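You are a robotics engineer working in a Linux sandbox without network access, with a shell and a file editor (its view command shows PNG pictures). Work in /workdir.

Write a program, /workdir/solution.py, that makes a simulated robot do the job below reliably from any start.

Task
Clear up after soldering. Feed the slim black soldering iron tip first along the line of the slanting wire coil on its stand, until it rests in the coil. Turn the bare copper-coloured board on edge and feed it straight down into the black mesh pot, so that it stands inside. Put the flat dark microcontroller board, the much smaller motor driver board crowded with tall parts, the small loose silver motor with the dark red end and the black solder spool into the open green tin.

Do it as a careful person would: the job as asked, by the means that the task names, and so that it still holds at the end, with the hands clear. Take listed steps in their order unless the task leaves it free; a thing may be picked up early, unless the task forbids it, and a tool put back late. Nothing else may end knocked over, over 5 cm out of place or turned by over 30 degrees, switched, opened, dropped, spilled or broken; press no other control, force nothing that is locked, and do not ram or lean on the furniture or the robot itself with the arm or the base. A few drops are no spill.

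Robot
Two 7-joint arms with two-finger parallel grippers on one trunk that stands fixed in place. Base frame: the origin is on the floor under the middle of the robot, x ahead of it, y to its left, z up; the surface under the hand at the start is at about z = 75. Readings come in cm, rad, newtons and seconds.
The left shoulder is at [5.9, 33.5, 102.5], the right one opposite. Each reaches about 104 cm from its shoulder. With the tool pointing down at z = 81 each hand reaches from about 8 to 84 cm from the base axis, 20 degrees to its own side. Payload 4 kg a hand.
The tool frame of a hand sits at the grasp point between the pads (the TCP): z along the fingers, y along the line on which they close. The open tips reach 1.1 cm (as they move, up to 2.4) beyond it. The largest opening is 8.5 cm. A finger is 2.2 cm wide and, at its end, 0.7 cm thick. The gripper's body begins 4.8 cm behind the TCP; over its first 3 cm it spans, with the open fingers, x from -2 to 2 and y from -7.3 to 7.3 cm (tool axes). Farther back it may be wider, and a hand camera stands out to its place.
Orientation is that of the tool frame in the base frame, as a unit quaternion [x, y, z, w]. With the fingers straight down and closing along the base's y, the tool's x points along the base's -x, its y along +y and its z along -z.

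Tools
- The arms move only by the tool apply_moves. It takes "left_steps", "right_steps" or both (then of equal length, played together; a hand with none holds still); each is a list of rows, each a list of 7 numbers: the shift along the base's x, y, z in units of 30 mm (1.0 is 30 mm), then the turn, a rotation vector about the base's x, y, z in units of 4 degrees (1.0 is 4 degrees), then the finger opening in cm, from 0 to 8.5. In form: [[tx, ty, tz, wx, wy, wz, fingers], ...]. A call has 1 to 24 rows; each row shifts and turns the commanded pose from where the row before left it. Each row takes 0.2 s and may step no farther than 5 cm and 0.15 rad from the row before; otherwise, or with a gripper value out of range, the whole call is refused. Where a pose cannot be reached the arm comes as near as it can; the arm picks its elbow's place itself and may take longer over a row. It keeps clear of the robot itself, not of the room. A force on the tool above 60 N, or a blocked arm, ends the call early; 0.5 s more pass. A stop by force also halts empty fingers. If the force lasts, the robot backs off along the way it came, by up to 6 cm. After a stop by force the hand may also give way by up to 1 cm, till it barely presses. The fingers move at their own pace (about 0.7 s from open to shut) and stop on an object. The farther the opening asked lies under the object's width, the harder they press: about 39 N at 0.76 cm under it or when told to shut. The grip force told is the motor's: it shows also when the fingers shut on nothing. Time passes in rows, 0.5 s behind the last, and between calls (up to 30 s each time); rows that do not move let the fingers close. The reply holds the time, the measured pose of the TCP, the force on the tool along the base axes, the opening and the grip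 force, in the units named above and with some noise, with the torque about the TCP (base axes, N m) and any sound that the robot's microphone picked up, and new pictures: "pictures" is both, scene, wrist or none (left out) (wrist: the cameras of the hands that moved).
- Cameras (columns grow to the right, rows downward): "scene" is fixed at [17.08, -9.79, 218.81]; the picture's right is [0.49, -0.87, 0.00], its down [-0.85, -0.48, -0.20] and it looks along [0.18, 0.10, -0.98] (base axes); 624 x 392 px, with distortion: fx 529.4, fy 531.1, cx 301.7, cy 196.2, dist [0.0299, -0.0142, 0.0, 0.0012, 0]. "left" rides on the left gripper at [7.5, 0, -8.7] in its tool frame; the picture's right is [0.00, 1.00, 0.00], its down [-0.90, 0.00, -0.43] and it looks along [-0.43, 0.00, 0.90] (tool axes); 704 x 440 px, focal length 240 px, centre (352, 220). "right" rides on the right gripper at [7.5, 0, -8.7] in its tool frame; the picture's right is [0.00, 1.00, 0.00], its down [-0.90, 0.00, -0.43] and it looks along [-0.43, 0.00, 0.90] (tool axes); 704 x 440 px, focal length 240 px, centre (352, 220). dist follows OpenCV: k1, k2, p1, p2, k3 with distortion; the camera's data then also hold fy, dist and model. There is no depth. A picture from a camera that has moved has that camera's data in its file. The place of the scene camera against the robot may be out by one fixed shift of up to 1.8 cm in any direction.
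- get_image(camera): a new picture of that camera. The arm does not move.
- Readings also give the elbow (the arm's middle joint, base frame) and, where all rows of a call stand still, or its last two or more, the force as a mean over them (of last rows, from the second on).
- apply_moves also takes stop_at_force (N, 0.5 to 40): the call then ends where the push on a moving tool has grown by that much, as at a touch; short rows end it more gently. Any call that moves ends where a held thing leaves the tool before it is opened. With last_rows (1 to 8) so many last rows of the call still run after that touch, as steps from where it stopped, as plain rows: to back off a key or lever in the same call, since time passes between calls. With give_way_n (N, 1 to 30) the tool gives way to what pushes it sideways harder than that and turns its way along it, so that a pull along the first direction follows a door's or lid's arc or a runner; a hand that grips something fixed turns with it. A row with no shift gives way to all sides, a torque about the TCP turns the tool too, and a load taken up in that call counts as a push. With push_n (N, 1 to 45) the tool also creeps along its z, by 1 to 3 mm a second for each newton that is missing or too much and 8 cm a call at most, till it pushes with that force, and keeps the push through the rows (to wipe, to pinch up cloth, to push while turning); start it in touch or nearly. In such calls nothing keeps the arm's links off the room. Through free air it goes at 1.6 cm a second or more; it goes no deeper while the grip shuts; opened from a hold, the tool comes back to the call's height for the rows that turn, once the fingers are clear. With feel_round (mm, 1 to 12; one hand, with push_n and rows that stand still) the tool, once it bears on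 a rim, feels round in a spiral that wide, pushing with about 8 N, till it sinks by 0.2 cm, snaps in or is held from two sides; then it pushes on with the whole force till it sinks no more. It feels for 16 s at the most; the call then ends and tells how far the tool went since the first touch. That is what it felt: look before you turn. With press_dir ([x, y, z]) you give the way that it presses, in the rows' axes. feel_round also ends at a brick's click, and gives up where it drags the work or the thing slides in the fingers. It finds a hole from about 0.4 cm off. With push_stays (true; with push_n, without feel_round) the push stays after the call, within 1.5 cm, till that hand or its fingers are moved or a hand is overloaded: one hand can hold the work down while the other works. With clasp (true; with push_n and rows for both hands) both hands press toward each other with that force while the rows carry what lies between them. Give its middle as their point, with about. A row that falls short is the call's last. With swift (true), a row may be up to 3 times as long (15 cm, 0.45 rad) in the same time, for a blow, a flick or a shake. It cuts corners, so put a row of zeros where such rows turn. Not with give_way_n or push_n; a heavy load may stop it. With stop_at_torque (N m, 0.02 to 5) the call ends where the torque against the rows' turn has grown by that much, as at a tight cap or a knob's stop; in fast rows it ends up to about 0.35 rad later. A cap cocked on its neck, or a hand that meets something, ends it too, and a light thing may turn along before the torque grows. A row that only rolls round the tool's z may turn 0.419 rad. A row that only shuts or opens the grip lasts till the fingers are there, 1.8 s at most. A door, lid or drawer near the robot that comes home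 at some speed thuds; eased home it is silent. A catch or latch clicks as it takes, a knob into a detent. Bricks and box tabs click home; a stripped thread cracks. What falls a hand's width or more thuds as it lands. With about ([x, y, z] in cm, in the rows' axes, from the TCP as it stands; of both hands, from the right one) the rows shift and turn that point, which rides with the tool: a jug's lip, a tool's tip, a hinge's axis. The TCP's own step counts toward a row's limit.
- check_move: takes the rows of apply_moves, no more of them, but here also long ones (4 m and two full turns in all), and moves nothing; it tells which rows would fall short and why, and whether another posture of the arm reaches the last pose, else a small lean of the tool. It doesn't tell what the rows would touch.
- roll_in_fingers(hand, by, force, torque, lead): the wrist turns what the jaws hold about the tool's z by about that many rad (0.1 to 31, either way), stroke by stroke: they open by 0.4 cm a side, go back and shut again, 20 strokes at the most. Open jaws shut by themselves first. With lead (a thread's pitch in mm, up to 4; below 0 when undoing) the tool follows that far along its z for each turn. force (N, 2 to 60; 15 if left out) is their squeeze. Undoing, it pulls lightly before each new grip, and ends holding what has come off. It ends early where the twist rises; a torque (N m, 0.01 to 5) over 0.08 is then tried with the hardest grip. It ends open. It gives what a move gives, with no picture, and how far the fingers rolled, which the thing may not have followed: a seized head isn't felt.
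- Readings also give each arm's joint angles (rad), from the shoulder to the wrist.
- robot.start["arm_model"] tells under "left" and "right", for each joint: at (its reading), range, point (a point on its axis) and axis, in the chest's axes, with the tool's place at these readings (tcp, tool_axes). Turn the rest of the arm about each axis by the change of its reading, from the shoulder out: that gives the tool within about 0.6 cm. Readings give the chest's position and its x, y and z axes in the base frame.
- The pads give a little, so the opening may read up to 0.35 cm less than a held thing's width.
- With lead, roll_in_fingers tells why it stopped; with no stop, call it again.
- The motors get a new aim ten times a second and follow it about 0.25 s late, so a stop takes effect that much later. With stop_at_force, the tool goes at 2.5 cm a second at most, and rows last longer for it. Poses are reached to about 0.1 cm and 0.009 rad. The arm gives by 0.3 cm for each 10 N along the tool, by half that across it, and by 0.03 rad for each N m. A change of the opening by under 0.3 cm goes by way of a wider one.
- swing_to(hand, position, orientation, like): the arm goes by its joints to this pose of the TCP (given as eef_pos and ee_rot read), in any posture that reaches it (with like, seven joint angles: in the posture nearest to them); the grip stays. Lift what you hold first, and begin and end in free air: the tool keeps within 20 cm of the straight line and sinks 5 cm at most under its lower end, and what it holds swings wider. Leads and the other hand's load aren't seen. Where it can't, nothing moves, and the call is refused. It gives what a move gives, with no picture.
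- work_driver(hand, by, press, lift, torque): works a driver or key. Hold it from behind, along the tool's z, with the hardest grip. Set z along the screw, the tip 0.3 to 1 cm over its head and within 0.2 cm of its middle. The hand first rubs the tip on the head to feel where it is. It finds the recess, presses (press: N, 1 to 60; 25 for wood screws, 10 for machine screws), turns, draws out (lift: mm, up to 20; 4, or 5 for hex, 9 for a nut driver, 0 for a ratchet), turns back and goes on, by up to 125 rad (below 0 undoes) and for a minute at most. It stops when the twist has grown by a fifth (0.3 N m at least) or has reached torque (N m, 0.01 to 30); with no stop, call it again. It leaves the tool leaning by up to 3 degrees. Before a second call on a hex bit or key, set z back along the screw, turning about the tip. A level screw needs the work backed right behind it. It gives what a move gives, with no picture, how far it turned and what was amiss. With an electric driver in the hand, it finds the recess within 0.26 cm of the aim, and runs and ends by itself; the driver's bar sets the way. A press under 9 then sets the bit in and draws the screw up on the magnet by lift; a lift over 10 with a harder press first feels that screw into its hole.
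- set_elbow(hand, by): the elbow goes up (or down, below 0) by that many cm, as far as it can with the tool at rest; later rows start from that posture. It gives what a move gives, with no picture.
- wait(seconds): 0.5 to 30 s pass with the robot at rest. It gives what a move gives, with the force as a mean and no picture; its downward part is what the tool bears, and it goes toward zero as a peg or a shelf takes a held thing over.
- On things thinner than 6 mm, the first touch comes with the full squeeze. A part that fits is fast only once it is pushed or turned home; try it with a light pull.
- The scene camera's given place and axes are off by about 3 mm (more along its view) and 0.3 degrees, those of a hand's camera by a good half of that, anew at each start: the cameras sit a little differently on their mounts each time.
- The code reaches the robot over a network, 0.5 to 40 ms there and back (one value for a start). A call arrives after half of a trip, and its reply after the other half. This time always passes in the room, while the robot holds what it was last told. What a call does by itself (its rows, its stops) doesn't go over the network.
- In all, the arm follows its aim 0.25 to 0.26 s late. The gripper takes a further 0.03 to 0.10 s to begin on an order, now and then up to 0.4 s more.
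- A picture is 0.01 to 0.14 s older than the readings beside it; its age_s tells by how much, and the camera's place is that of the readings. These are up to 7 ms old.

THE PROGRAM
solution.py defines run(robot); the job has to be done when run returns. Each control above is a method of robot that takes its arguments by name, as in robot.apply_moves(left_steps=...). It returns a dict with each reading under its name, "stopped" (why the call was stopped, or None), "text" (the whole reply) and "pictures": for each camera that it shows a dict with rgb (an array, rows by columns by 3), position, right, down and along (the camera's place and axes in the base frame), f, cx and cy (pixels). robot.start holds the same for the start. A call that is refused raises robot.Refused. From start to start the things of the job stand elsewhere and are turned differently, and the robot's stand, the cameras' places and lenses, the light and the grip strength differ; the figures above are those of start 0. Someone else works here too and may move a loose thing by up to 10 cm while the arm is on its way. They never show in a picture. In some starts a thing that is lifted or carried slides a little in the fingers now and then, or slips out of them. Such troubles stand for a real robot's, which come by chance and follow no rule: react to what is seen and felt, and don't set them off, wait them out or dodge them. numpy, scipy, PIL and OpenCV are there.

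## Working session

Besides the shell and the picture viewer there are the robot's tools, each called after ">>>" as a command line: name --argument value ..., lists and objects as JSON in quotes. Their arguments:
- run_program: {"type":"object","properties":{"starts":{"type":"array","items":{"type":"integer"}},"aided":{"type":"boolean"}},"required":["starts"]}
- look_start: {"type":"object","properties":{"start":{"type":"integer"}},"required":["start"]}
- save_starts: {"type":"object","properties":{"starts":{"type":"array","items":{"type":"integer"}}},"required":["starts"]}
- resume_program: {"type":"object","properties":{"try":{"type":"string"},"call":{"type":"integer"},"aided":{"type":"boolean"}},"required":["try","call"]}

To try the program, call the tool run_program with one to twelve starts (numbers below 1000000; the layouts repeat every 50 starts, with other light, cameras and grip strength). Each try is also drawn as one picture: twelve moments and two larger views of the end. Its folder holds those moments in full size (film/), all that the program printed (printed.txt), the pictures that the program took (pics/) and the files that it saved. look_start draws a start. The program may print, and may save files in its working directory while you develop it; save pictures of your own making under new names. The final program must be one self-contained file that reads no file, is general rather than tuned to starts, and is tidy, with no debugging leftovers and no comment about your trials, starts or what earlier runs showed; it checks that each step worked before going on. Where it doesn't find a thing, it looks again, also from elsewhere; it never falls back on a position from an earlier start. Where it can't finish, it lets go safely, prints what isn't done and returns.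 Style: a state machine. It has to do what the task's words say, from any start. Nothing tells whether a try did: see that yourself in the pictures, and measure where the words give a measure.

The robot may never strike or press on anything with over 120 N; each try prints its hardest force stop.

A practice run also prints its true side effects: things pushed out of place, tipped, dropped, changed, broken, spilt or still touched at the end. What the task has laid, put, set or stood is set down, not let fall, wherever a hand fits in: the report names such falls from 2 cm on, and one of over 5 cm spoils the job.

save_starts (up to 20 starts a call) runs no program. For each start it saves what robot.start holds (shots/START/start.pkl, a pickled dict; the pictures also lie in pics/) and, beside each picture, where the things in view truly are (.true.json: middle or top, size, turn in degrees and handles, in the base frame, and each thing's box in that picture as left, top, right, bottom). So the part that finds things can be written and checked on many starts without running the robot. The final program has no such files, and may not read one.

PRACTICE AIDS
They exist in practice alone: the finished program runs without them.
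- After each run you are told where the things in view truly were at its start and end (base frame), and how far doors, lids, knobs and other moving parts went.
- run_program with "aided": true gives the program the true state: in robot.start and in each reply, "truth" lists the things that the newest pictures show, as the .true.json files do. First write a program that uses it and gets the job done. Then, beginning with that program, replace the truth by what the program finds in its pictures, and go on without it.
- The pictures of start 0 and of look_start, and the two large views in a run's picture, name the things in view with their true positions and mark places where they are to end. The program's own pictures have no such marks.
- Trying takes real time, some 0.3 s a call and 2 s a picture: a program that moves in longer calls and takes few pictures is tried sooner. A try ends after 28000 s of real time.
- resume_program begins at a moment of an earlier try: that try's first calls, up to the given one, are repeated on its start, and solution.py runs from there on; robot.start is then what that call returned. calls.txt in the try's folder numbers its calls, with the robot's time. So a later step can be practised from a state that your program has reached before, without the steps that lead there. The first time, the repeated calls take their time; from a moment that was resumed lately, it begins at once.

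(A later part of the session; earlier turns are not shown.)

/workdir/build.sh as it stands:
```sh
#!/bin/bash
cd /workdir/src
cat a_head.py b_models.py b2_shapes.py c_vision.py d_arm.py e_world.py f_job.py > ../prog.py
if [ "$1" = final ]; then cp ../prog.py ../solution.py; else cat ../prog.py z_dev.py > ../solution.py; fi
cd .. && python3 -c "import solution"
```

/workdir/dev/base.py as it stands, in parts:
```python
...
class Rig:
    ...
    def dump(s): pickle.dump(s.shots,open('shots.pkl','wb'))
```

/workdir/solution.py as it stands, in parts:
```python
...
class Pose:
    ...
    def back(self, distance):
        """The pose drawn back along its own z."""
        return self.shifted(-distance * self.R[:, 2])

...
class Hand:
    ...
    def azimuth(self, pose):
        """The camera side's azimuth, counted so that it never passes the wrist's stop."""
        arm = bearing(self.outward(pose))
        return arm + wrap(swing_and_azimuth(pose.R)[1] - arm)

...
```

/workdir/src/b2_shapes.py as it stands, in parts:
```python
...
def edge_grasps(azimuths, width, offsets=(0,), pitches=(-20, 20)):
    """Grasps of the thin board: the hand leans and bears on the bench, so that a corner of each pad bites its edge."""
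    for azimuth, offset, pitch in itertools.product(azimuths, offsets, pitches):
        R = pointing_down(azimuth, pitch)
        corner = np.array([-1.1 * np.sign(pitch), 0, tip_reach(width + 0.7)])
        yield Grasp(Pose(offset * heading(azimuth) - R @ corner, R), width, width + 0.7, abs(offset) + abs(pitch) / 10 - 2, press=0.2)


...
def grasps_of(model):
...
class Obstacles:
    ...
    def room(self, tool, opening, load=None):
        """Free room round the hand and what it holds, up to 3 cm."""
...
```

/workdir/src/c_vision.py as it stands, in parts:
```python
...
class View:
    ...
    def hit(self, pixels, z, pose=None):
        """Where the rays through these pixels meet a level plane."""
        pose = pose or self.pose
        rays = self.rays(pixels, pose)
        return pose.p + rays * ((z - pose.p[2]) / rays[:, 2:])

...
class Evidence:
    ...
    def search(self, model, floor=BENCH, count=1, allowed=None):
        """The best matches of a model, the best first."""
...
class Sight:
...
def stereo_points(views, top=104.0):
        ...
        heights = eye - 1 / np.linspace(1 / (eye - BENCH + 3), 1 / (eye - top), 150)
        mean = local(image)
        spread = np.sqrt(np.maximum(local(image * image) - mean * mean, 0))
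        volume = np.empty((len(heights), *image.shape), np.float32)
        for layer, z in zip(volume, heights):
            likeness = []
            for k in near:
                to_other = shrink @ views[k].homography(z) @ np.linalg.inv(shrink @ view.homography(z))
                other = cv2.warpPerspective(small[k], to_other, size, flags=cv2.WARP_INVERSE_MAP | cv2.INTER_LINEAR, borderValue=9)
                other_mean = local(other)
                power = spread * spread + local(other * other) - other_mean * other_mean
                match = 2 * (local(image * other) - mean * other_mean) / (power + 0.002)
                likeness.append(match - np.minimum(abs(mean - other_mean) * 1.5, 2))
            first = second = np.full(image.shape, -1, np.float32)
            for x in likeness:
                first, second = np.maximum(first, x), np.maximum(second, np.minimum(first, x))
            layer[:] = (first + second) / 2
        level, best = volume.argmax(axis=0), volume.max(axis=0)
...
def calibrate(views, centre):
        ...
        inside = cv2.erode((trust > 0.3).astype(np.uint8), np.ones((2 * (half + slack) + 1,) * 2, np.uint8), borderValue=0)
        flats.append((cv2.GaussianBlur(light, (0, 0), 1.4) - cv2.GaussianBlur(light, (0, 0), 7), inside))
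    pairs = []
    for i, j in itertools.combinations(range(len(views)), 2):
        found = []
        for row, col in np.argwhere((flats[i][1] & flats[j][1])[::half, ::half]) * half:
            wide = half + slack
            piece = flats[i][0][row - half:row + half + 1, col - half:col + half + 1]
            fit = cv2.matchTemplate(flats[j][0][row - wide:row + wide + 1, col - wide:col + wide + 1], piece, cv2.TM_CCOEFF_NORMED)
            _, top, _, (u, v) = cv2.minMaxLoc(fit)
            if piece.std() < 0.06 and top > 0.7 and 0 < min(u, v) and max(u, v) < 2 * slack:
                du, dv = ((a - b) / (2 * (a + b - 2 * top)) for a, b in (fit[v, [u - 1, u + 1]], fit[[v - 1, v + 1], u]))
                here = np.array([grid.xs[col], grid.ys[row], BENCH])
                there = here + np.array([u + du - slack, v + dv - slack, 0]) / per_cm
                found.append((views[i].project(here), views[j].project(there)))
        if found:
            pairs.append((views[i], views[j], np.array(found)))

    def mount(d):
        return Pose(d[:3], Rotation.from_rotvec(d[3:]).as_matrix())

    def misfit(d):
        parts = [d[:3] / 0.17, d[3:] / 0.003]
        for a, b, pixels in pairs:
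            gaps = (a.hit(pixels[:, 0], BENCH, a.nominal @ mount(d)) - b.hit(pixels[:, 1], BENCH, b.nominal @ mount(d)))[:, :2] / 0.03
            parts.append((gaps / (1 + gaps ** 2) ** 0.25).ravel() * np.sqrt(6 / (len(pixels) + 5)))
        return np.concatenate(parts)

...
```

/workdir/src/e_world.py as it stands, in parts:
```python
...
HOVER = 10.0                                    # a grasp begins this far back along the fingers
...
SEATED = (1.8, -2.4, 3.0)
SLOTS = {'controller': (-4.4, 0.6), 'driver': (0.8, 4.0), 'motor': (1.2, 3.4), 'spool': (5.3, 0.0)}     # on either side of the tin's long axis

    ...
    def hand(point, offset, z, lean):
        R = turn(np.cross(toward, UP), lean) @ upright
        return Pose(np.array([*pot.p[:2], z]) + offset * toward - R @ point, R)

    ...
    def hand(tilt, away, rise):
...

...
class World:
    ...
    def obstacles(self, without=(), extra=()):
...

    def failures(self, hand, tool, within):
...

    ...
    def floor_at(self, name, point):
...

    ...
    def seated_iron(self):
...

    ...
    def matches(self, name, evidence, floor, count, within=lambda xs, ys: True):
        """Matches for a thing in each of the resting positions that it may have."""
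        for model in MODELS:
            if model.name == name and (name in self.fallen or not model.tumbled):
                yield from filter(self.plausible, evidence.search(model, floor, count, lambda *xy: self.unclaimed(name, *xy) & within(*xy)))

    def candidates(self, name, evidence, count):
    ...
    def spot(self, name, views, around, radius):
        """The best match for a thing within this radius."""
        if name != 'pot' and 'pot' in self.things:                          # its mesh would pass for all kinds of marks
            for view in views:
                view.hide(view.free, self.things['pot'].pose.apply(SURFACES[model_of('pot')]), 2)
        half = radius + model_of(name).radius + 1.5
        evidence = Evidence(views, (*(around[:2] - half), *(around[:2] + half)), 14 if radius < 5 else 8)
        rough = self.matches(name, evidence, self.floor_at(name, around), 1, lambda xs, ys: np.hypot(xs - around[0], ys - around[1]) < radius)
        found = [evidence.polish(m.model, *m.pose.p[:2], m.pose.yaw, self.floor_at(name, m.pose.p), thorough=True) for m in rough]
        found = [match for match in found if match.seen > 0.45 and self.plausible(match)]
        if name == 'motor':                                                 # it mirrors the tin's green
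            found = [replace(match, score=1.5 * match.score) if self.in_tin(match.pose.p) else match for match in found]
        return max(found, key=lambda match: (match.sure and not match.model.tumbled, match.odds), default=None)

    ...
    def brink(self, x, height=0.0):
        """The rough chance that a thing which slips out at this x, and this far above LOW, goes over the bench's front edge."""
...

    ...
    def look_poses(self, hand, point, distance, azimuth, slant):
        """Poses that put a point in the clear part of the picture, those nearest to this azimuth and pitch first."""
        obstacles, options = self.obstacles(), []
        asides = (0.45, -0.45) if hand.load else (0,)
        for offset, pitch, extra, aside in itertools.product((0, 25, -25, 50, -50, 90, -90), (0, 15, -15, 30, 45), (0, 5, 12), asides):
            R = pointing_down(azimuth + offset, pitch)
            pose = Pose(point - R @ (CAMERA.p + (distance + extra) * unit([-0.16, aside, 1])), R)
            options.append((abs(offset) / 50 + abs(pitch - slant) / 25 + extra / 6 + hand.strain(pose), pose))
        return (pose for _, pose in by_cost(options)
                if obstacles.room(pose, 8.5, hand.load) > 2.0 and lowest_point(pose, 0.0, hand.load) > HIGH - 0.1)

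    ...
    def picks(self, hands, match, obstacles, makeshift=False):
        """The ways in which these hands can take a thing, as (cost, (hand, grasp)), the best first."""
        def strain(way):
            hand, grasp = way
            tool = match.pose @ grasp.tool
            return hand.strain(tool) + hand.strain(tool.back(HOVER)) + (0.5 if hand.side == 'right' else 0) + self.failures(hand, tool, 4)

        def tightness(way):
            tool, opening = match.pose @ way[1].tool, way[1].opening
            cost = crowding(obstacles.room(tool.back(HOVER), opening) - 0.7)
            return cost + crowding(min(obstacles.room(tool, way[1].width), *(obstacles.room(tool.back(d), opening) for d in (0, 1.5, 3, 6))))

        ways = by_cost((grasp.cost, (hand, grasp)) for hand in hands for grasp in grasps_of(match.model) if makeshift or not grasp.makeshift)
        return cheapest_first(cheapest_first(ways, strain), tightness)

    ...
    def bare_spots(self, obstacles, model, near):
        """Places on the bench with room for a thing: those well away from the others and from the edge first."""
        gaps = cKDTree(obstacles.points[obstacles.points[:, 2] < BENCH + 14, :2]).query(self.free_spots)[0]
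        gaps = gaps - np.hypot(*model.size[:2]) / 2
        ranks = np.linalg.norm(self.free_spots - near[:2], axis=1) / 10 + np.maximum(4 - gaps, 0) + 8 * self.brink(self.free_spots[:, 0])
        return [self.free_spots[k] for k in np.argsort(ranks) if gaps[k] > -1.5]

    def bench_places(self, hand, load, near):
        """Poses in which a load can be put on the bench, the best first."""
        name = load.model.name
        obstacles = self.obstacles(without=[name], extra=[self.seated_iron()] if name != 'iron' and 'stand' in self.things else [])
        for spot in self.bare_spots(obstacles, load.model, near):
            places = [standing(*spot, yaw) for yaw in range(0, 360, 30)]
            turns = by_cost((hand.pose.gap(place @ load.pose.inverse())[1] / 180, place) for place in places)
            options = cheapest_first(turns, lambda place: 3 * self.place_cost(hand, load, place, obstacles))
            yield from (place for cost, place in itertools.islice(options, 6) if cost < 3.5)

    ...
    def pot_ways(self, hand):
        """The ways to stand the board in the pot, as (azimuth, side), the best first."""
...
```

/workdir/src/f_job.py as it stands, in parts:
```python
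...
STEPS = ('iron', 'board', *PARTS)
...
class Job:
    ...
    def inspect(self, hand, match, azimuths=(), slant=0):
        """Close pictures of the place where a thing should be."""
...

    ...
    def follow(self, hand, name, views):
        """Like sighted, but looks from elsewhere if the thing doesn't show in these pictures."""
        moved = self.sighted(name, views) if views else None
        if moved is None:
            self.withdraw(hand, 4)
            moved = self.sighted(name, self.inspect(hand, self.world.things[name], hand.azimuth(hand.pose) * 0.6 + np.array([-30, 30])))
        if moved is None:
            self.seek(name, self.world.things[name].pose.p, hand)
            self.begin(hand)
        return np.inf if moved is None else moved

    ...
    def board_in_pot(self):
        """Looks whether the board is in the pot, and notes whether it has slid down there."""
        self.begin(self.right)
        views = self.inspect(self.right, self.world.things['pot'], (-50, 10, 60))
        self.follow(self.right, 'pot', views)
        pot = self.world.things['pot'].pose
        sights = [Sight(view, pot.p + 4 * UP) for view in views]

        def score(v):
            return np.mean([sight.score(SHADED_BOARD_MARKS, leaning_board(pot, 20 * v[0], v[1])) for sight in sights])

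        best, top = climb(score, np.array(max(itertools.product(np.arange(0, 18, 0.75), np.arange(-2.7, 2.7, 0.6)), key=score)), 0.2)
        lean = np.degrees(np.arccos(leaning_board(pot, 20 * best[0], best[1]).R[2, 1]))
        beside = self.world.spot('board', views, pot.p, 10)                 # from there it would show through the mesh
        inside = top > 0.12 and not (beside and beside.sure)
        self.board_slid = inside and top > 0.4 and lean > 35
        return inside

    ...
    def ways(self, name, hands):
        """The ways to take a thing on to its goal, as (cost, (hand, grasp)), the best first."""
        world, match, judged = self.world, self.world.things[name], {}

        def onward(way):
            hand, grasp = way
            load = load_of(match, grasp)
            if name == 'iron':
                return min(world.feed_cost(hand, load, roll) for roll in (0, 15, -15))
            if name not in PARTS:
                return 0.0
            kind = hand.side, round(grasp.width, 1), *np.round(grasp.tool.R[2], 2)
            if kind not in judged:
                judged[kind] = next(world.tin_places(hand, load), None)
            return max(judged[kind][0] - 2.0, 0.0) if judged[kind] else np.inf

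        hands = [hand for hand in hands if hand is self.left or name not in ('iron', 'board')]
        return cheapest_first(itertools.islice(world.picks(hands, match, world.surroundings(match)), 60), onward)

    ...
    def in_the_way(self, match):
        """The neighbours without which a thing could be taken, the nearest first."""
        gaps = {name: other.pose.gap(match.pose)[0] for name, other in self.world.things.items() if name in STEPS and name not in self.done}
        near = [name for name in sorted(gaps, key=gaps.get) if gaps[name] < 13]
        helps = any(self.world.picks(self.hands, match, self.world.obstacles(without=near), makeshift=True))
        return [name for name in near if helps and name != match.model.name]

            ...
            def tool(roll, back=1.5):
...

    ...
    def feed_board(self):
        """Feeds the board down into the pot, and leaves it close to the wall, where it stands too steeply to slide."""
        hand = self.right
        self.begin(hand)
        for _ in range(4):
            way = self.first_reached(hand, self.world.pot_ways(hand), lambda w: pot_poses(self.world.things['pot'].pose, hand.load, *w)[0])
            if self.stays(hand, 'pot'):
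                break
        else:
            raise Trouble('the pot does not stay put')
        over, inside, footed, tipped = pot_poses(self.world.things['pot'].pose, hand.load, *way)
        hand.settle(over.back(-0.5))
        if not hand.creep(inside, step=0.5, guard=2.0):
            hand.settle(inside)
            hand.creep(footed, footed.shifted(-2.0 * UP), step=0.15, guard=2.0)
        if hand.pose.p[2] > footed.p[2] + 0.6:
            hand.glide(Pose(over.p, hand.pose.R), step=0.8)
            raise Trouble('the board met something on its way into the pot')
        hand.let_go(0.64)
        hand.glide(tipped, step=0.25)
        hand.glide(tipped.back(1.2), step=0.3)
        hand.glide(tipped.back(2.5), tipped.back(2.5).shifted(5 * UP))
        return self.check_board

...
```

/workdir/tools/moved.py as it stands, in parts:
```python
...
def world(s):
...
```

```bash
cd /workdir; cat > /tmp/e91.py <<'EOF'
from tools.ed import *
sub('b2_shapes.py', "R), width, width + 0.7, abs(offset) + abs(pitch) / 10 - 2, press=0.2)", "R), width, width + 0.7,\n                    abs(offset) + abs(pitch) / 10 - 2, press=0.2)")
sub('c_vision.py', "cv2.warpPerspective(small[k], to_other, size, flags=", "cv2.warpPerspective(small[k], to_other, size,\n                                            flags=")
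sub('c_vision.py', "col - wide:col + wide + 1], piece, cv2.TM_CCOEFF_NORMED)", "col - wide:col + wide + 1],\n                                    piece, cv2.TM_CCOEFF_NORMED)")
sub('c_vision.py', "a.nominal @ mount(d)) - b.hit(", "a.nominal @ mount(d))\n                    - b.hit(")
sub('e_world.py', "SLOTS = {'controller': (-4.4, 0.6), 'driver': (0.8, 4.0), 'motor': (1.2, 3.4), 'spool': (5.3, 0.0)}     # on either side of the tin's long axis",
    "SLOTS = {'controller': (-4.4, 0.6), 'driver': (0.8, 4.0),   # on either side of the tin's long axis\n         'motor': (1.2, 3.4), 'spool': (5.3, 0.0)}")
sub('e_world.py', "yield from filter(self.plausible, evidence.search(model, floor, count, lambda", "yield from filter(self.plausible,\n                                  evidence.search(model, floor, count, lambda")
sub('e_world.py', "self.floor_at(name, around), 1, lambda xs, ys:", "self.floor_at(name, around), 1,\n                             lambda xs, ys:")
sub('e_world.py', "(0, 15, -15, 30, 45), (0, 5, 12), asides):", "(0, 15, -15, 30, 45),\n                                                             (0, 5, 12), asides):")
sub('e_world.py', "return hand.strain(tool) + hand.strain(tool.back(HOVER)) + (0.5 if hand.side == 'right' else 0) + self.failures(hand, tool, 4)",
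    "return (hand.strain(tool) + hand.strain(tool.back(HOVER)) + (0.5 if hand.side == 'right' else 0)\n                    + self.failures(hand, tool, 4))")
sub('e_world.py', "obstacles.room(tool, way[1].width), *(obstacles", "obstacles.room(tool, way[1].width),\n                                       *(obstacles")
sub('e_world.py', "for hand in hands for grasp in grasps_of(match.model) if makeshift", "for hand in hands\n                       for grasp in grasps_of(match.model) if makeshift")
sub('e_world.py', "ranks = np.linalg.norm(self.free_spots - near[:2], axis=1) / 10 + np.maximum(4 - gaps, 0) + 8 * self.brink(self.free_spots[:, 0])",
    "ranks = (np.linalg.norm(self.free_spots - near[:2], axis=1) / 10 + np.maximum(4 - gaps, 0)\n                 + 8 * self.brink(self.free_spots[:, 0]))")
sub('e_world.py', "self.obstacles(without=[name], extra=[self.seated_iron()] if name != 'iron'", "self.obstacles(without=[name],\n                                   extra=[self.seated_iron()] if name != 'iron'")
sub('f_job.py', "self.inspect(hand, self.world.things[name], hand.azimuth(hand.pose) * 0.6", "self.inspect(hand, self.world.things[name],\n                                                    hand.azimuth(hand.pose) * 0.6")
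sub('f_job.py', "np.arange(-2.7, 2.7, 0.6)), key=score)), 0.2)", "np.arange(-2.7, 2.7, 0.6)),\n                                              key=score)), 0.2)")
sub('f_job.py', "for name, other in self.world.things.items() if name in STEPS and name not in self.done}", "for name, other in self.world.things.items()\n                if name in STEPS and name not in self.done}")
sub('f_job.py', "self.world.pot_ways(hand), lambda w:", "self.world.pot_ways(hand),\n                                     lambda w:")
EOF
python3 -c "exec(open('/tmp/e91.py').read())" && ./build.sh final; python3 - <<'EOF'
import ast
a=ast.dump(ast.parse(open('/workdir/solution.py').read())); b=ast.dump(ast.parse(open('/workdir/dev/prog_057.py').read()))
print('AST same', a==b)
EOF
awk 'length>130' solution.py | wc -l; cp solution.py dev/prog_058.py; sed -n '/^class Job/,/moving and looking/p' solution.py; tail -40 solution.py
```

```text
AST same True
1
class Job:
    """The state machine: each state is a method that does its part and returns the next state."""

    def __init__(self, robot):
        readings = dict(robot.start)
        self.robot = robot
        self.hands = self.left, self.right = Hand(robot, 'left', readings), Hand(robot, 'right', readings)
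        self.world = World()
        self.done = set()
        self.setbacks = dict.fromkeys(('survey', *STEPS), 0)
        self.step = 'survey'                    # the step that is under way
        self.subject = None                     # the thing that is being moved for it
        self.hand = self.left                   # the hand that moves it
        self.roll = 0.0                         # of the left hand about the coil's line
        self.lost = None                        # where a thing was when it left the fingers
        self.board_slid = False                 # whether it lies slanting in the pot
        self.pot_place = None                   # where the pot belongs while it is carried
        self.set_aside = set()
        self.blind_spots = []                   # poses from which a thing didn't show although it was there
        self.reviews = 0

    def run(self):
        state = self.survey
        while state != self.finish:
            try:
                state = state()
            except Exception as trouble:        # whatever it is, the hands have to end up empty and clear
                print(f'{self.step}: {trouble}')
                self.setbacks[self.step] += 1
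                if isinstance(trouble, Dropped):
                    self.lost = trouble.match
                state = self.recover if self.setbacks[self.step] < TRIES + 4 else self.finish
        self.finish()

    # ------------------------------------------------------------ moving and looking
        self.lost = None
        self.set_aside.discard(name)
        self.world.fallen.add(name)
        if near and name == 'iron' and self.iron_rests():
            self.done.add(name)
        elif name == 'board' and (near or self.board_slid) and self.board_in_pot():
            return self.check_board
        elif not (near and name in PARTS and self.fell_into_tin(name)):
            self.seek(name, place, self.hand)
        return self.choose

    def review(self):
        """Looks once more at all that has been done, and takes up again what doesn't hold."""
        self.reviews += 1
        parts = [name for name in PARTS if name in self.done]
        undone = set(parts) - self.lie_in_tin(self.left, parts) if parts else set()
        if 'iron' in self.done and not self.iron_rests():
            undone.add('iron')
        if 'board' in self.done and (not self.board_in_pot() or self.board_slid):
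            undone.add('board')
        for name in undone:
            self.done.remove(name)
            self.world.things.pop(name, None)
        return self.choose if undone and self.reviews < 3 else self.finish

    def finish(self):
        """Puts down what is still held, parks the hands, and tells what isn't done."""
        for hand in self.hands:
            try:
                if hand.load:
                    self.lower_and_leave(hand)
                self.park(hand)
            except (Trouble, self.robot.Refused) as trouble:
                print(trouble)
        left_over = [step for step in STEPS if step not in self.done]
        print('Not done: ' + ', '.join(left_over) if left_over else 'All done.')


def run(robot):
    Job(robot).run()
```

>>> run_program --starts '[40,41,42,43,44,45,46,47,48,49]'

```text
start 40: the program ran to its end; ended at 490 s after 343 calls; force stops 0; side effects: none; picture: runs/057_start40/film.png
truly, at the start (base frame, cm): cordless soldering iron middle [38.8, -13.8, 75.6], turned -90.0 degrees; iron stand coil top [57.0, -11.0, 76.2], turned -90.0 degrees; copper perfboard middle [42.0, -42.0, 75.1], turned -29.0 degrees; pen pot top [42.2, -22.2, 75.4], turned 62.0 degrees; microcontroller board middle [47.8, -5.5, 75.7], turned -37.0 degrees; battery tin top [49.5, 15.0, 75.4], turned -103.0 degrees; motor driver board middle [37.1, -4.2, 76.4], turned -115.0 degrees; small brushed motor middle [40.1, 35.0, 76.2], turned -86.0 degrees; solder spool middle [43.7, 47.1, 76.7], turned 118.0 degrees; pen pot middle [42.2, -22.2, 79.9], turned 62.0 degrees; iron stand middle [57.0, -13.0, 78.2], turned -90.0 degrees; battery tin middle [49.5, 15.0, 77.5], turned -103.0 degrees; data cable middle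 [67.6, -21.2, 75.3]; usb plug middle [72.3, -16.2, 75.4], turned 17.0 degrees; anticlockwise propeller middle [63.9, 53.5, 98.0], turned -90.0 degrees; front left motor middle [63.9, 53.5, 94.8], turned to 0.0 degrees (shut 0.0, open 360.0)
truly, at the end (base frame, cm): cordless soldering iron middle [56.9, -14.0, 81.1], turned 17.0 degrees; iron stand coil top [56.9, -10.2, 76.2], turned -90.0 degrees; copper perfboard middle [42.4, -23.9, 78.7], turned -180.0 degrees; pen pot top [42.2, -22.2, 75.4], turned 62.0 degrees; microcontroller board middle [48.8, 10.6, 76.1], turned -13.0 degrees; battery tin top [49.5, 15.0, 75.4], turned -103.0 degrees; motor driver board middle [45.6, 16.7, 76.8], turned -103.0 degrees; small brushed motor middle [53.4, 15.9, 76.5], turned -103.0 degrees; solder spool middle [50.8, 20.1, 77.1], turned 61.0 degrees; anticlockwise propeller middle [63.9, 53.5, 98.0], turned -90.0 degrees; front left motor middle [63.9, 53.5, 94.8], turned to 0.0 degrees (shut 0.0, open 360.0); pen pot middle [42.2, -22.2, 79.9], turned 62.0 degrees; iron power switch middle [56.1, -16.1, 83.2], slid to 0.0 (shut 0.0, open 0.6); battery tin middle [49.5, 15.0, 77.5], turned -103.0 degrees; bench brush middle [70.0, -51.0, 76.4], turned -80.0 degrees
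truly, parts that move: front left motor turns from 0 (shut) to 360 (open) degrees: 0 at the start, 0 to 0 on the way, 0 at the end; roll gimbal turns from 0 (shut) to 24 (open) degrees: -0 at the start, -0 to -0 on the way, -0 at the end; transmitter power switch slides from 0 (shut) to 8 (open) mm: 0 at the start, 0 to 0 on the way, 0 at the end; front right motor turns from 0 (shut) to 360 (open) degrees: -0 at the start, -0 to -0 on the way, -0 at the end; yaw trim slider slides from -8 (shut) to 8 (open) mm: -0 at the start, -0 to -0 on the way, -0 at the end; pitch stick turns from 0 (shut) to 24 (open) degrees: 0 at the start, 0 to 0 on the way, 0 at the end; kitchen scale tare button slides from 0 (shut) to 2 (open) mm: -0 at the start, -0 to -0 on the way, -0 at the end; sprung minus contact slides from 0 (shut) to 5 (open) mm: -0 at the start, -0 to -0 on the way, -0 at the end
All done.

start 41: the program ran to its end; ended at 668 s after 489 calls; force stops 0; side effects: none; picture: runs/057_start41/film.png
truly, at the start (base frame, cm): cordless soldering iron middle [43.8, -13.8, 75.6], turned -90.0 degrees; iron stand coil top [62.0, -11.0, 76.2], turned -90.0 degrees; copper perfboard middle [50.7, -36.7, 75.1], turned -171.0 degrees; pen pot top [64.4, -47.7, 75.4], turned 14.0 degrees; microcontroller board middle [47.6, 2.5, 75.7], turned -3.0 degrees; battery tin top [50.4, 18.2, 75.4], turned 149.0 degrees; motor driver board middle [57.3, 1.3, 76.4], turned -43.0 degrees; small brushed motor middle [48.2, 40.0, 76.2], turned -43.0 degrees; solder spool middle [56.3, 48.5, 76.7], turned -121.0 degrees; battery tin middle [50.4, 18.2, 77.5], turned 149.0 degrees; iron stand middle [62.0, -13.0, 78.2], turned -90.0 degrees; earphone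 splitter middle [71.6, 27.4, 75.3], turned 165.0 degrees; pen pot middle [64.4, -47.7, 79.9], turned 14.0 degrees; data cable middle [72.6, -21.2, 75.3]; anticlockwise propeller middle [68.9, 53.5, 98.0], turned -90.0 degrees; front left motor middle [68.9, 53.5, 94.8], turned to 0.0 degrees (shut 0.0, open 360.0)
truly, at the end (base frame, cm): cordless soldering iron middle [62.0, -14.1, 81.1], turned 19.0 degrees; iron stand coil top [62.0, -10.4, 76.2], turned -90.0 degrees; copper perfboard middle [64.4, -49.4, 78.6], turned 0.0 degrees; pen pot top [64.4, -47.7, 75.4], turned 14.0 degrees; microcontroller board middle [53.7, 16.8, 76.1], turned 58.0 degrees; battery tin top [50.3, 18.2, 75.4], turned 149.0 degrees; motor driver board middle [47.4, 15.0, 76.8], turned -32.0 degrees; small brushed motor middle [49.6, 23.0, 76.5], turned -31.0 degrees; solder spool middle [45.1, 21.3, 77.1], turned 75.0 degrees; anticlockwise propeller middle [68.9, 53.5, 98.0], turned -90.0 degrees; front left motor middle [68.9, 53.5, 94.8], turned to 0.0 degrees (shut 0.0, open 360.0); pen pot middle [64.4, -47.7, 79.9], turned 14.0 degrees; battery tin middle [50.3, 18.2, 77.5], turned 149.0 degrees; iron power switch middle [61.2, -16.2, 83.2], slid to 0.0 (shut 0.0, open 0.6)
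truly, parts that move: front left motor turns from 0 (shut) to 360 (open) degrees: 0 at the start, 0 to 0 on the way, 0 at the end; front right motor turns from 0 (shut) to 360 (open) degrees: -0 at the start, -0 to -0 on the way, -0 at the end; transmitter power switch slides from 0 (shut) to 8 (open) mm: 0 at the start, 0 to 0 on the way, 0 at the end; roll trim slider slides from -8 (shut) to 8 (open) mm: -0 at the start, -0 to -0 on the way, -0 at the end; pitch stick turns from 0 (shut) to 24 (open) degrees: 0 at the start, 0 to 0 on the way, 0 at the end; kitchen scale tare button slides from 0 (shut) to 2 (open) mm: -0 at the start, -0 to -0 on the way, -0 at the end; sprung minus contact slides from 0 (shut) to 5 (open) mm: -0 at the start, -0 to -0 on the way, -0 at the end; iron power switch slides from 0 (shut) to 6 (open) mm: 0 at the start, 0 to 0 on the way, 0 at the end
board: the left arm fell short
board: the board left the fingers
board: the fingers missed the board
board: no clear way for the left hand
All done.

start 42: the program ran to its end; ended at 479 s after 345 calls; force stops 0; side effects: none; picture: runs/057_start42/film.png
truly, at the start (base frame, cm): cordless soldering iron middle [43.8, -8.8, 75.6], turned -90.0 degrees; iron stand coil top [62.0, -6.0, 76.2], turned -90.0 degrees; copper perfboard middle [53.2, -42.8, 75.1], turned -112.0 degrees; pen pot top [56.6, -30.8, 75.4], turned -160.0 degrees; microcontroller board middle [55.7, 7.2, 75.7], turned -142.0 degrees; battery tin top [50.7, 23.7, 75.4], turned -59.0 degrees; motor driver board middle [68.1, 18.9, 76.4], turned 158.0 degrees; small brushed motor middle [53.7, 47.4, 76.2], turned 134.0 degrees; solder spool middle [45.0, 42.9, 76.7], turned 47.0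 degrees; battery tin middle [50.7, 23.7, 77.5], turned -59.0 degrees; iron stand middle [62.0, -8.0, 78.2], turned -90.0 degrees; pen pot middle [56.6, -30.8, 79.9], turned -160.0 degrees; anticlockwise propeller middle [68.9, 58.5, 98.0], turned -90.0 degrees; iron power switch middle [40.8, -8.0, 75.3], slid to 0.0 (shut 0.0, open 0.6); earphone splitter middle [71.6, 32.4, 75.3], turned 165.0 degrees; data cable middle [72.6, -16.2, 75.3]
truly, at the end (base frame, cm): cordless soldering iron middle [61.9, -9.0, 81.1], turned 17.0 degrees; iron stand coil top [61.9, -5.2, 76.2], turned -90.0 degrees; copper perfboard middle [56.6, -32.6, 78.6], turned 1.0 degrees; pen pot top [56.6, -30.8, 75.4], turned -160.0 degrees; microcontroller board middle [53.3, 20.5, 76.1], turned -149.0 degrees; battery tin top [50.7, 23.7, 75.4], turned -59.0 degrees; motor driver board middle [46.7, 22.3, 76.8], turned -56.0 degrees; small brushed motor middle [52.1, 28.0, 76.5], turned 122.0 degrees; solder spool middle [47.5, 28.2, 77.1], turned -20.0 degrees; pen pot middle [56.6, -30.8, 79.9], turned -160.0 degrees; battery tin middle [50.7, 23.7, 77.5], turned -59.0 degrees; iron power switch middle [61.1, -11.1, 83.2], slid to 0.0 (shut 0.0, open 0.6)
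truly, parts that move: iron power switch slides from 0 (shut) to 6 (open) mm: 0 at the start, 0 to 0 on the way, 0 at the end; pitch stick turns from 0 (shut) to 24 (open) degrees: 0 at the start, 0 to 0 on the way, 0 at the end; front right motor turns from 0 (shut) to 360 (open) degrees: -0 at the start, -0 to -0 on the way, -0 at the end; front left motor turns from 0 (shut) to 360 (open) degrees: 0 at the start, 0 to 0 on the way, 0 at the end; transmitter power switch slides from 0 (shut) to 8 (open) mm: 0 at the start, 0 to 0 on the way, 0 at the end; roll gimbal turns from 0 (shut) to 24 (open) degrees: -0 at the start, -0 to -0 on the way, -0 at the end; kitchen scale tare button slides from 0 (shut) to 2 (open) mm: -0 at the start, -0 to -0 on the way, -0 at the end; sprung minus contact slides from 0 (shut) to 5 (open) mm: -0 at the start, -0 to -0 on the way, -0 at the end
All done.

start 43: the program ran to its end; ended at 607 s after 465 calls; force stops 0; side effects: none; picture: runs/057_start43/film.png
truly, at the start (base frame, cm): cordless soldering iron middle [43.8, -3.8, 75.6], turned -90.0 degrees; iron stand coil top [62.0, -1.0, 76.2], turned -90.0 degrees; copper perfboard middle [43.8, -19.5, 75.1], turned 151.0 degrees; microcontroller board middle [48.1, 4.5, 75.7], turned -103.0 degrees; battery tin top [49.1, 30.0, 75.4], turned -136.0 degrees; motor driver board middle [56.6, 1.5, 76.4], turned 48.0 degrees; small brushed motor middle [54.8, 49.8, 76.2], turned 46.0 degrees; solder spool middle [68.3, 25.8, 76.7], turned -34.0 degrees; battery tin middle [49.1, 30.0, 77.5], turned -136.0 degrees; anticlockwise propeller middle [68.9, 63.5, 98.0], turned -90.0 degrees; front left motor middle [68.9, 63.5, 94.8], turned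 to 0.0 degrees (shut 0.0, open 360.0); earphone splitter middle [71.6, 37.4, 75.3], turned 165.0 degrees; clockwise propeller middle [89.1, 38.4, 98.0], turned -90.0 degrees; front right motor middle [89.1, 38.4, 94.8], turned to -0.0 degrees (shut 0.0, open 360.0); pen pot middle [50.8, -30.6, 79.9], turned 17.0 degrees; iron power switch middle [40.8, -3.0, 75.3], slid to 0.0 (shut 0.0, open 0.6)
truly, at the end (base frame, cm): cordless soldering iron middle [62.0, -3.9, 81.1], turned -63.0 degrees; iron stand coil top [62.0, -0.2, 76.2], turned -91.0 degrees; copper perfboard middle [50.8, -32.2, 78.6], turned -179.0 degrees; pen pot top [50.8, -30.5, 75.4], turned 17.0 degrees; microcontroller board middle [46.2, 27.0, 76.1], turned -48.0 degrees; battery tin top [49.1, 30.0, 75.4], turned -136.0 degrees; motor driver board middle [47.9, 33.1, 76.8], turned -61.0 degrees; small brushed motor middle [52.8, 29.0, 76.5], turned 44.0 degrees; solder spool middle [52.5, 33.5, 77.1], turned 6.0 degrees; pen pot middle [50.8, -30.5, 79.9], turned 17.0 degrees; battery tin middle [49.1, 30.0, 77.5], turned -136.0 degrees
truly, parts that move: front left motor turns from 0 (shut) to 360 (open) degrees: 0 at the start, 0 to 0 on the way, 0 at the end; front right motor turns from 0 (shut) to 360 (open) degrees: -0 at the start, -0 to -0 on the way, -0 at the end; iron power switch slides from 0 (shut) to 6 (open) mm: 0 at the start, 0 to 0 on the way, 0 at the end; transmitter power switch slides from 0 (shut) to 8 (open) mm: 0 at the start, 0 to 0 on the way, 0 at the end; roll trim slider slides from -8 (shut) to 8 (open) mm: -0 at the start, -0 to -0 on the way, -0 at the end; yaw trim slider slides from -8 (shut) to 8 (open) mm: -0 at the start, -0 to -0 on the way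, -0 at the end; pitch stick turns from 0 (shut) to 24 (open) degrees: 0 at the start, 0 to 0 on the way, 0 at the end; kitchen scale tare button slides from 0 (shut) to 2 (open) mm: -0 at the start, -0 to -0 on the way, -0 at the end
iron: the iron left the fingers
board: the board left the fingers
controller: the controller left the fingers
controller: the controller left the fingers
All done.

start 44: the program ran to its end; ended at 440 s after 323 calls; force stops 0; side effects: none; picture: runs/057_start44/film.png
truly, at the start (base frame, cm): cordless soldering iron middle [38.8, -8.8, 75.6], turned -90.0 degrees; iron stand coil top [57.0, -6.0, 76.2], turned -90.0 degrees; copper perfboard middle [55.7, -28.1, 75.1], turned -143.0 degrees; pen pot top [42.9, -33.8, 75.4], turned -96.0 degrees; microcontroller board middle [49.7, -14.1, 75.7], turned -99.0 degrees; battery tin top [42.5, 22.8, 75.4], turned -95.0 degrees; motor driver board middle [57.0, 18.9, 76.4], turned -176.0 degrees; small brushed motor middle [52.4, 39.6, 76.2], turned -119.0 degrees; solder spool middle [46.5, 53.9, 76.7], turned -10.0 degrees; pen pot middle [42.9, -33.8, 79.9], turned -96.0 degrees; iron stand middle [57.0, -8.0, 78.2], turned -90.0 degrees; battery tin middle [42.5, 22.8, 77.5], turned -95.0 degrees; data cable middle [67.6, -16.2, 75.3]; usb plug middle [72.3, -11.2, 75.4], turned 17.0 degrees
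truly, at the end (base frame, cm): cordless soldering iron middle [56.9, -8.9, 81.1], turned 17.0 degrees; iron stand coil top [56.9, -5.2, 76.2], turned -90.0 degrees; copper perfboard middle [42.9, -35.5, 78.6], turned -178.0 degrees; pen pot top [42.9, -33.8, 75.4], turned -96.0 degrees; microcontroller board middle [43.0, 20.1, 76.1], turned -140.0 degrees; battery tin top [42.5, 22.8, 75.4], turned -95.0 degrees; motor driver board middle [38.8, 24.8, 76.8], turned -175.0 degrees; small brushed motor middle [46.7, 24.3, 76.5], turned -95.0 degrees; solder spool middle [43.0, 28.2, 77.1], turned 138.0 degrees; pen pot middle [42.9, -33.8, 79.9], turned -96.0 degrees; anticlockwise propeller middle [63.9, 58.5, 98.0], turned -90.0 degrees; front left motor middle [63.9, 58.5, 94.8], turned to 0.0 degrees (shut 0.0, open 360.0); battery tin middle [42.5, 22.8, 77.5], turned -95.0 degrees; earphone splitter middle [66.6, 32.4, 75.3], turned 165.0 degrees; iron power switch middle [56.1, -11.0, 83.2], slid to 0.0 (shut 0.0, open 0.6); bench brush middle [70.0, -46.0, 76.4], turned -80.0 degrees
truly, parts that move: front left motor turns from 0 (shut) to 360 (open) degrees: 0 at the start, 0 to 0 on the way, 0 at the end; transmitter power switch slides from 0 (shut) to 8 (open) mm: 0 at the start, 0 to 0 on the way, 0 at the end; front right motor turns from 0 (shut) to 360 (open) degrees: -0 at the start, -0 to -0 on the way, -0 at the end; pitch stick turns from 0 (shut) to 24 (open) degrees: 0 at the start, 0 to 0 on the way, 0 at the end; roll gimbal turns from 0 (shut) to 24 (open) degrees: -0 at the start, -0 to -0 on the way, -0 at the end; right channel knob turns from 0 (shut) to 270 (open) degrees: 0 at the start, 0 to 0 on the way, 0 at the end; sprung minus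 contact slides from 0 (shut) to 5 (open) mm: -0 at the start, -0 to -0 on the way, -0 at the end; kitchen scale tare button slides from 0 (shut) to 2 (open) mm: -0 at the start, -0 to -0 on the way, -0 at the end
All done.

start 45: the program ran to its end; ended at 766 s after 582 calls; force stops 0; side effects: pen pot was pushed out of place; mcu board was dropped, not set down; microcontroller board was let fall 6 cm into its place; picture: runs/057_start45/film.png
truly, at the start (base frame, cm): cordless soldering iron middle [38.8, -8.8, 75.6], turned -90.0 degrees; iron stand coil top [57.0, -6.0, 76.2], turned -90.0 degrees; copper perfboard middle [46.1, -21.4, 75.1], turned 4.0 degrees; pen pot top [41.7, -50.6, 75.4], turned -126.0 degrees; microcontroller board middle [37.6, 3.5, 75.7], turned 6.0 degrees; battery tin top [51.1, 17.0, 75.4], turned 175.0 degrees; motor driver board middle [52.1, 4.3, 76.4], turned -34.0 degrees; small brushed motor middle [49.1, 41.2, 76.2], turned 155.0 degrees; solder spool middle [42.7, 45.5, 76.7], turned 164.0 degrees; iron stand middle [57.0, -8.0, 78.2], turned -90.0 degrees; battery tin middle [51.1, 17.0, 77.5], turned 175.0 degrees; data cable middle [67.6, -16.2, 75.3]; usb plug middle [72.3, -11.2, 75.4], turned 17.0 degrees
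truly, at the end (base frame, cm): cordless soldering iron middle [56.9, -8.9, 81.1], turned 17.0 degrees; iron stand coil top [56.9, -5.1, 76.2], turned -90.0 degrees; copper perfboard middle [42.2, -18.5, 75.1], turned -28.0 degrees; pen pot top [45.4, -16.3, 75.5], turned 123.0 degrees; microcontroller board middle [54.8, 17.5, 76.1], turned 83.0 degrees; battery tin top [51.1, 17.0, 75.4], turned 175.0 degrees; motor driver board middle [49.8, 13.3, 76.8], turned 168.0 degrees; small brushed motor middle [48.9, 20.9, 76.5], turned -4.0 degrees; solder spool middle [45.9, 17.3, 77.1], turned 160.0 degrees; anticlockwise propeller middle [63.9, 58.5, 98.0], turned -90.0 degrees; front left motor middle [63.9, 58.5, 94.8], turned to 0.0 degrees (shut 0.0, open 360.0); pen pot middle [45.5, -16.2, 80.0], turned 123.0 degrees; battery tin middle [51.1, 17.0, 77.5], turned 175.0 degrees; iron power switch middle [56.1, -10.9, 83.2], slid to 0.0 (shut 0.0, open 0.6); bench brush middle [70.0, -46.0, 76.4], turned -80.0 degrees
truly, parts that move: front left motor turns from 0 (shut) to 360 (open) degrees: 0 at the start, 0 to 0 on the way, 0 at the end; front right motor turns from 0 (shut) to 360 (open) degrees: -0 at the start, -0 to -0 on the way, -0 at the end; transmitter power switch slides from 0 (shut) to 8 (open) mm: 0 at the start, 0 to 0 on the way, 0 at the end; roll trim slider slides from -8 (shut) to 8 (open) mm: -0 at the start, -0 to -0 on the way, -0 at the end; pitch stick turns from 0 (shut) to 24 (open) degrees: 0 at the start, 0 to 0 on the way, 0 at the end; roll gimbal turns from 0 (shut) to 24 (open) degrees: -0 at the start, -0 to -0 on the way, -0 at the end; sprung minus contact slides from 0 (shut) to 5 (open) mm: -0 at the start, -0 to -0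 on the way, -0 at the end; kitchen scale tare button slides from 0 (shut) to 2 (open) mm: -0 at the start, -0 to -0 on the way, -0 at the end
board: the board has slid down in the pot
board: the board has slid down in the pot
board: the board has slid down in the pot
board: no clear way for the right hand
board: no clear way for the right hand
board: no clear way for the right hand
board: no clear way for the right hand
board: no clear way for the right hand
board: no clear way for the right hand
controller: the controller left the fingers
The controller fell into the tin, and stays as it lies.
motor: the motor left the fingers
Not done: board

start 46: the program ran to its end; ended at 470 s after 339 calls; force stops 0; side effects: none; picture: runs/057_start46/film.png
truly, at the start (base frame, cm): cordless soldering iron middle [38.8, -8.8, 75.6], turned -90.0 degrees; iron stand coil top [57.0, -6.0, 76.2], turned -90.0 degrees; copper perfboard middle [57.7, -30.5, 75.1], turned 78.0 degrees; pen pot top [60.1, -44.1, 75.4], turned 54.0 degrees; microcontroller board middle [43.3, -1.9, 75.7], turned 69.0 degrees; battery tin top [46.5, 13.2, 75.4], turned -29.0 degrees; motor driver board middle [62.6, 22.6, 76.4], turned -14.0 degrees; small brushed motor middle [38.8, 32.1, 76.2], turned 123.0 degrees; solder spool middle [38.0, 50.0, 76.7], turned -129.0 degrees; iron stand middle [57.0, -8.0, 78.2], turned -90.0 degrees; battery tin middle [46.5, 13.2, 77.5], turned -29.0 degrees; earphone splitter middle [66.6, 32.4, 75.3], turned 165.0 degrees; transmitter power switch middle [74.6, 13.9, 81.0], slid to 0.0 (shut 0.0, open 0.8); data cable middle [67.6, -16.2, 75.3]; anticlockwise propeller middle [63.9, 58.5, 98.0], turned -90.0 degrees;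 front left motor middle [63.9, 58.5, 94.8], turned to 0.0 degrees (shut 0.0, open 360.0)
truly, at the end (base frame, cm): cordless soldering iron middle [57.0, -9.0, 81.1], turned 16.0 degrees; iron stand coil top [57.0, -5.2, 76.2], turned -90.0 degrees; copper perfboard middle [60.1, -45.8, 78.6], turned -180.0 degrees; microcontroller board middle [50.1, 11.5, 76.1], turned 61.0 degrees; battery tin top [46.5, 13.2, 75.4], turned -29.0 degrees; motor driver board middle [43.8, 9.9, 76.8], turned 150.0 degrees; small brushed motor middle [46.4, 17.3, 76.5], turned 151.0 degrees; solder spool middle [41.6, 16.1, 77.1], turned -160.0 degrees; pen pot middle [60.1, -44.1, 79.9], turned 54.0 degrees; earphone splitter middle [66.6, 32.4, 75.3], turned 165.0 degrees; iron power switch middle [56.2, -11.0, 83.3], slid to 0.0 (shut 0.0, open 0.6); battery tin middle [46.5, 13.2, 77.5], turned -29.0 degrees; bench brush middle [70.0, -46.0, 76.4], turned -80.0 degrees
truly, parts that move: transmitter power switch slides from 0 (shut) to 8 (open) mm: 0 at the start, 0 to 0 on the way, 0 at the end; front left motor turns from 0 (shut) to 360 (open) degrees: 0 at the start, 0 to 0 on the way, 0 at the end; roll gimbal turns from 0 (shut) to 24 (open) degrees: -0 at the start, -0 to -0 on the way, -0 at the end; front right motor turns from 0 (shut) to 360 (open) degrees: -0 at the start, -0 to -0 on the way, -0 at the end; roll trim slider slides from -8 (shut) to 8 (open) mm: -0 at the start, -0 to -0 on the way, -0 at the end; pitch stick turns from 0 (shut) to 24 (open) degrees: 0 at the start, 0 to 0 on the way, 0 at the end; sprung minus contact slides from 0 (shut) to 5 (open) mm: -0 at the start, -0 to -0 on the way, -0 at the end; kitchen scale tare button slides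 from 0 (shut) to 2 (open) mm: -0 at the start, -0 to -0 on the way, -0 at the end
All done.

start 47: the program ran to its end; ended at 720 s after 540 calls; force stops 0; side effects: none; picture: runs/057_start47/film.png
truly, at the start (base frame, cm): cordless soldering iron middle [43.8, -8.8, 75.6], turned -90.0 degrees; iron stand coil top [62.0, -6.0, 76.2], turned -90.0 degrees; copper perfboard middle [62.5, -24.6, 75.1], turned -21.0 degrees; pen pot top [55.1, -45.8, 75.4], turned -131.0 degrees; microcontroller board middle [50.5, 1.3, 75.7], turned -110.0 degrees; battery tin top [49.4, 23.3, 75.4], turned -3.0 degrees; motor driver board middle [58.1, 8.9, 76.4], turned 152.0 degrees; small brushed motor middle [58.8, 38.4, 76.2], turned -92.0 degrees; solder spool middle [66.3, 22.0, 76.7], turned 129.0 degrees; battery tin middle [49.4, 23.3, 77.5], turned -3.0 degrees; iron stand middle [62.0, -8.0, 78.2], turned -90.0 degrees; data cable middle [72.6, -16.2, 75.3]; pen pot middle [55.1, -45.8, 79.9], turned -131.0 degrees; earphone splitter middle [71.6, 32.4, 75.3], turned 165.0 degrees; round data plug middle [79.2, 8.2, 77.1], turned -14.0 degrees; usb plug middle [77.3, -11.2, 75.4], turned 17.0 degrees
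truly, at the end (base frame, cm): cordless soldering iron middle [62.0, -8.8, 81.1], turned 16.0 degrees; iron stand coil top [62.0, -5.1, 76.2], turned -90.0 degrees; copper perfboard middle [55.0, -47.6, 78.6], turned -179.0 degrees; pen pot top [55.0, -45.9, 75.4], turned -126.0 degrees; microcontroller board middle [54.1, 23.5, 76.1], turned -93.0 degrees; battery tin top [49.4, 23.3, 75.4], turned -3.0 degrees; motor driver board middle [47.5, 19.1, 76.8], turned -14.0 degrees; small brushed motor middle [48.0, 26.9, 76.5], turned 177.0 degrees; solder spool middle [44.2, 23.7, 77.1], turned 115.0 degrees; pen pot middle [55.0, -45.9, 79.9], turned -126.0 degrees; battery tin middle [49.4, 23.3, 77.5], turned -3.0 degrees; iron power switch middle [61.2, -10.9, 83.2], slid to 0.0 (shut 0.0, open 0.6); earphone splitter middle [71.6, 32.4, 75.3], turned 165.0 degrees
truly, parts that move: front left motor turns from 0 (shut) to 360 (open) degrees: 0 at the start, 0 to 0 on the way, 0 at the end; front right motor turns from 0 (shut) to 360 (open) degrees: -0 at the start, -0 to -0 on the way, -0 at the end; transmitter power switch slides from 0 (shut) to 8 (open) mm: 0 at the start, 0 to 0 on the way, 0 at the end; roll trim slider slides from -8 (shut) to 8 (open) mm: -0 at the start, -0 to -0 on the way, -0 at the end; pitch stick turns from 0 (shut) to 24 (open) degrees: 0 at the start, 0 to 0 on the way, 0 at the end; kitchen scale tare button slides from 0 (shut) to 2 (open) mm: -0 at the start, -0 to -0 on the way, -0 at the end; sprung minus contact slides from 0 (shut) to 5 (open) mm: -0 at the start, -0 to -0 on the way, -0 at the end; iron power switch slides from 0 (shut) to 6 (open) mm: 0 at the start, 0 to 0 on the way, 0 at the end
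iron: the iron left the fingers
board: the board left the fingers
board: the board has slid down in the pot
controller: the controller left the fingers
All done.

start 48: the program ran to its end; ended at 449 s after 326 calls; force stops 0; side effects: none; picture: runs/057_start48/film.png
truly, at the start (base frame, cm): cordless soldering iron middle [48.8, -8.8, 75.6], turned -90.0 degrees; iron stand coil top [67.0, -6.0, 76.2], turned -90.0 degrees; copper perfboard middle [55.3, -18.1, 75.1], turned -160.0 degrees; pen pot top [50.8, -39.5, 75.4], turned -81.0 degrees; microcontroller board middle [53.9, 1.5, 75.7], turned -151.0 degrees; battery tin top [54.4, 25.9, 75.4], turned -99.0 degrees; motor driver board middle [66.0, -15.0, 76.4], turned -118.0 degrees; small brushed motor middle [66.2, 48.5, 76.2], turned -122.0 degrees; solder spool middle [47.1, 47.9, 76.7], turned -66.0 degrees; battery tin middle [54.4, 25.9, 77.5], turned -99.0 degrees; iron stand middle [67.0, -8.0, 78.2], turned -90.0 degrees; pen pot middle [50.8, -39.5, 79.9], turned -81.0 degrees
truly, at the end (base frame, cm): cordless soldering iron middle [66.9, -9.0, 81.1], turned 18.0 degrees; iron stand coil top [66.9, -5.2, 76.2], turned -91.0 degrees; copper perfboard middle [50.8, -41.2, 78.6], turned 180.0 degrees; pen pot top [50.8, -39.5, 75.4], turned -81.0 degrees; microcontroller board middle [54.1, 21.7, 76.1], turned 170.0 degrees; battery tin top [54.4, 25.9, 75.4], turned -99.0 degrees; motor driver board middle [57.3, 26.9, 76.8], turned -56.0 degrees; small brushed motor middle [51.3, 28.2, 76.5], turned -101.0 degrees; solder spool middle [55.3, 31.3, 77.1], turned 16.0 degrees; pen pot middle [50.8, -39.5, 79.9], turned -81.0 degrees; battery tin middle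 [54.4, 25.9, 77.5], turned -99.0 degrees; anticlockwise propeller middle [73.9, 58.5, 98.0], turned -90.0 degrees; front left motor middle [73.9, 58.5, 94.8], turned to 0.0 degrees (shut 0.0, open 360.0)
truly, parts that move: front left motor turns from 0 (shut) to 360 (open) degrees: 0 at the start, 0 to 0 on the way, 0 at the end; front right motor turns from 0 (shut) to 360 (open) degrees: -0 at the start, -0 to -0 on the way, -0 at the end; transmitter power switch slides from 0 (shut) to 8 (open) mm: 0 at the start, 0 to 0 on the way, 0 at the end; roll trim slider slides from -8 (shut) to 8 (open) mm: -0 at the start, -0 to -0 on the way, -0 at the end; pitch stick turns from 0 (shut) to 24 (open) degrees: 0 at the start, 0 to 0 on the way, 0 at the end; sprung minus contact slides from 0 (shut) to 5 (open) mm: -0 at the start, -0 to -0 on the way, -0 at the end; kitchen scale tare button slides from 0 (shut) to 2 (open) mm: -0 at the start, -0 to -0 on the way, -0 at the end; iron power switch slides from 0 (shut) to 6 (open) mm: 0 at the start, 0 to 0 on the way, 0 at the end
All done.

start 49: the program ran to its end; ended at 467 s after 344 calls; force stops 0; side effects: none; picture: runs/057_start49/film.png
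truly, at the start (base frame, cm): cordless soldering iron middle [38.8, -3.8, 75.6], turned -90.0 degrees; iron stand coil top [57.0, -1.0, 76.2], turned -90.0 degrees; copper perfboard middle [38.7, -33.9, 75.1], turned -86.0 degrees; pen pot top [53.3, -42.1, 75.4], turned -42.0 degrees; microcontroller board middle [47.0, 7.2, 75.7], turned 142.0 degrees; battery tin top [47.6, 28.3, 75.4], turned -104.0 degrees; motor driver board middle [52.2, -10.0, 76.4], turned -39.0 degrees; small brushed motor middle [40.6, 51.3, 76.2], turned -93.0 degrees; solder spool middle [37.4, 44.2, 76.7], turned -127.0 degrees; iron stand middle [57.0, -3.0, 78.2], turned -90.0 degrees; battery tin middle [47.6, 28.3, 77.5], turned -104.0 degrees; data cable middle [67.6, -11.2, 75.3]; pen pot middle [53.3, -42.1, 79.9], turned -42.0 degrees; usb plug middle [72.3, -6.2, 75.4], turned 17.0 degrees
truly, at the end (base frame, cm): cordless soldering iron middle [56.9, -4.0, 81.1], turned 17.0 degrees; iron stand coil top [56.9, -0.3, 76.2], turned -90.0 degrees; copper perfboard middle [53.3, -43.9, 78.6], turned -178.0 degrees; pen pot top [53.3, -42.1, 75.4], turned -42.0 degrees; microcontroller board middle [46.3, 24.4, 76.1], turned 166.0 degrees; battery tin top [47.6, 28.3, 75.4], turned -104.0 degrees; motor driver board middle [51.9, 28.0, 76.8], turned -104.0 degrees; small brushed motor middle [44.9, 31.7, 76.5], turned -104.0 degrees; solder spool middle [49.0, 32.8, 77.1], turned -55.0 degrees; pen pot middle [53.3, -42.1, 79.9], turned -42.0 degrees; anticlockwise propeller middle [63.9, 63.5, 98.0], turned -90.0 degrees; battery tin middle [47.6, 28.3, 77.5], turned -104.0 degrees; bench brush middle [70.0, -41.0, 76.4], turned -80.0 degrees
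truly, parts that move: front left motor turns from 0 (shut) to 360 (open) degrees: 0 at the start, 0 to 0 on the way, 0 at the end; front right motor turns from 0 (shut) to 360 (open) degrees: -0 at the start, -0 to -0 on the way, -0 at the end; transmitter power switch slides from 0 (shut) to 8 (open) mm: 0 at the start, 0 to 0 on the way, 0 at the end; roll trim slider slides from -8 (shut) to 8 (open) mm: -0 at the start, -0 to -0 on the way, -0 at the end; yaw trim slider slides from -8 (shut) to 8 (open) mm: -0 at the start, -0 to -0 on the way, -0 at the end; throttle stick turns from -24 (shut) to 24 (open) degrees: -24 at the start, -24 to -24 on the way, -24 at the end; pitch stick turns from 0 (shut) to 24 (open) degrees: 0 at the start, 0 to 0 on the way, 0 at the end; kitchen scale tare button slides from 0 (shut) to 2 (open) mm: -0 at the start, -0 to -0 on the way, -0 at the end
All done.
```

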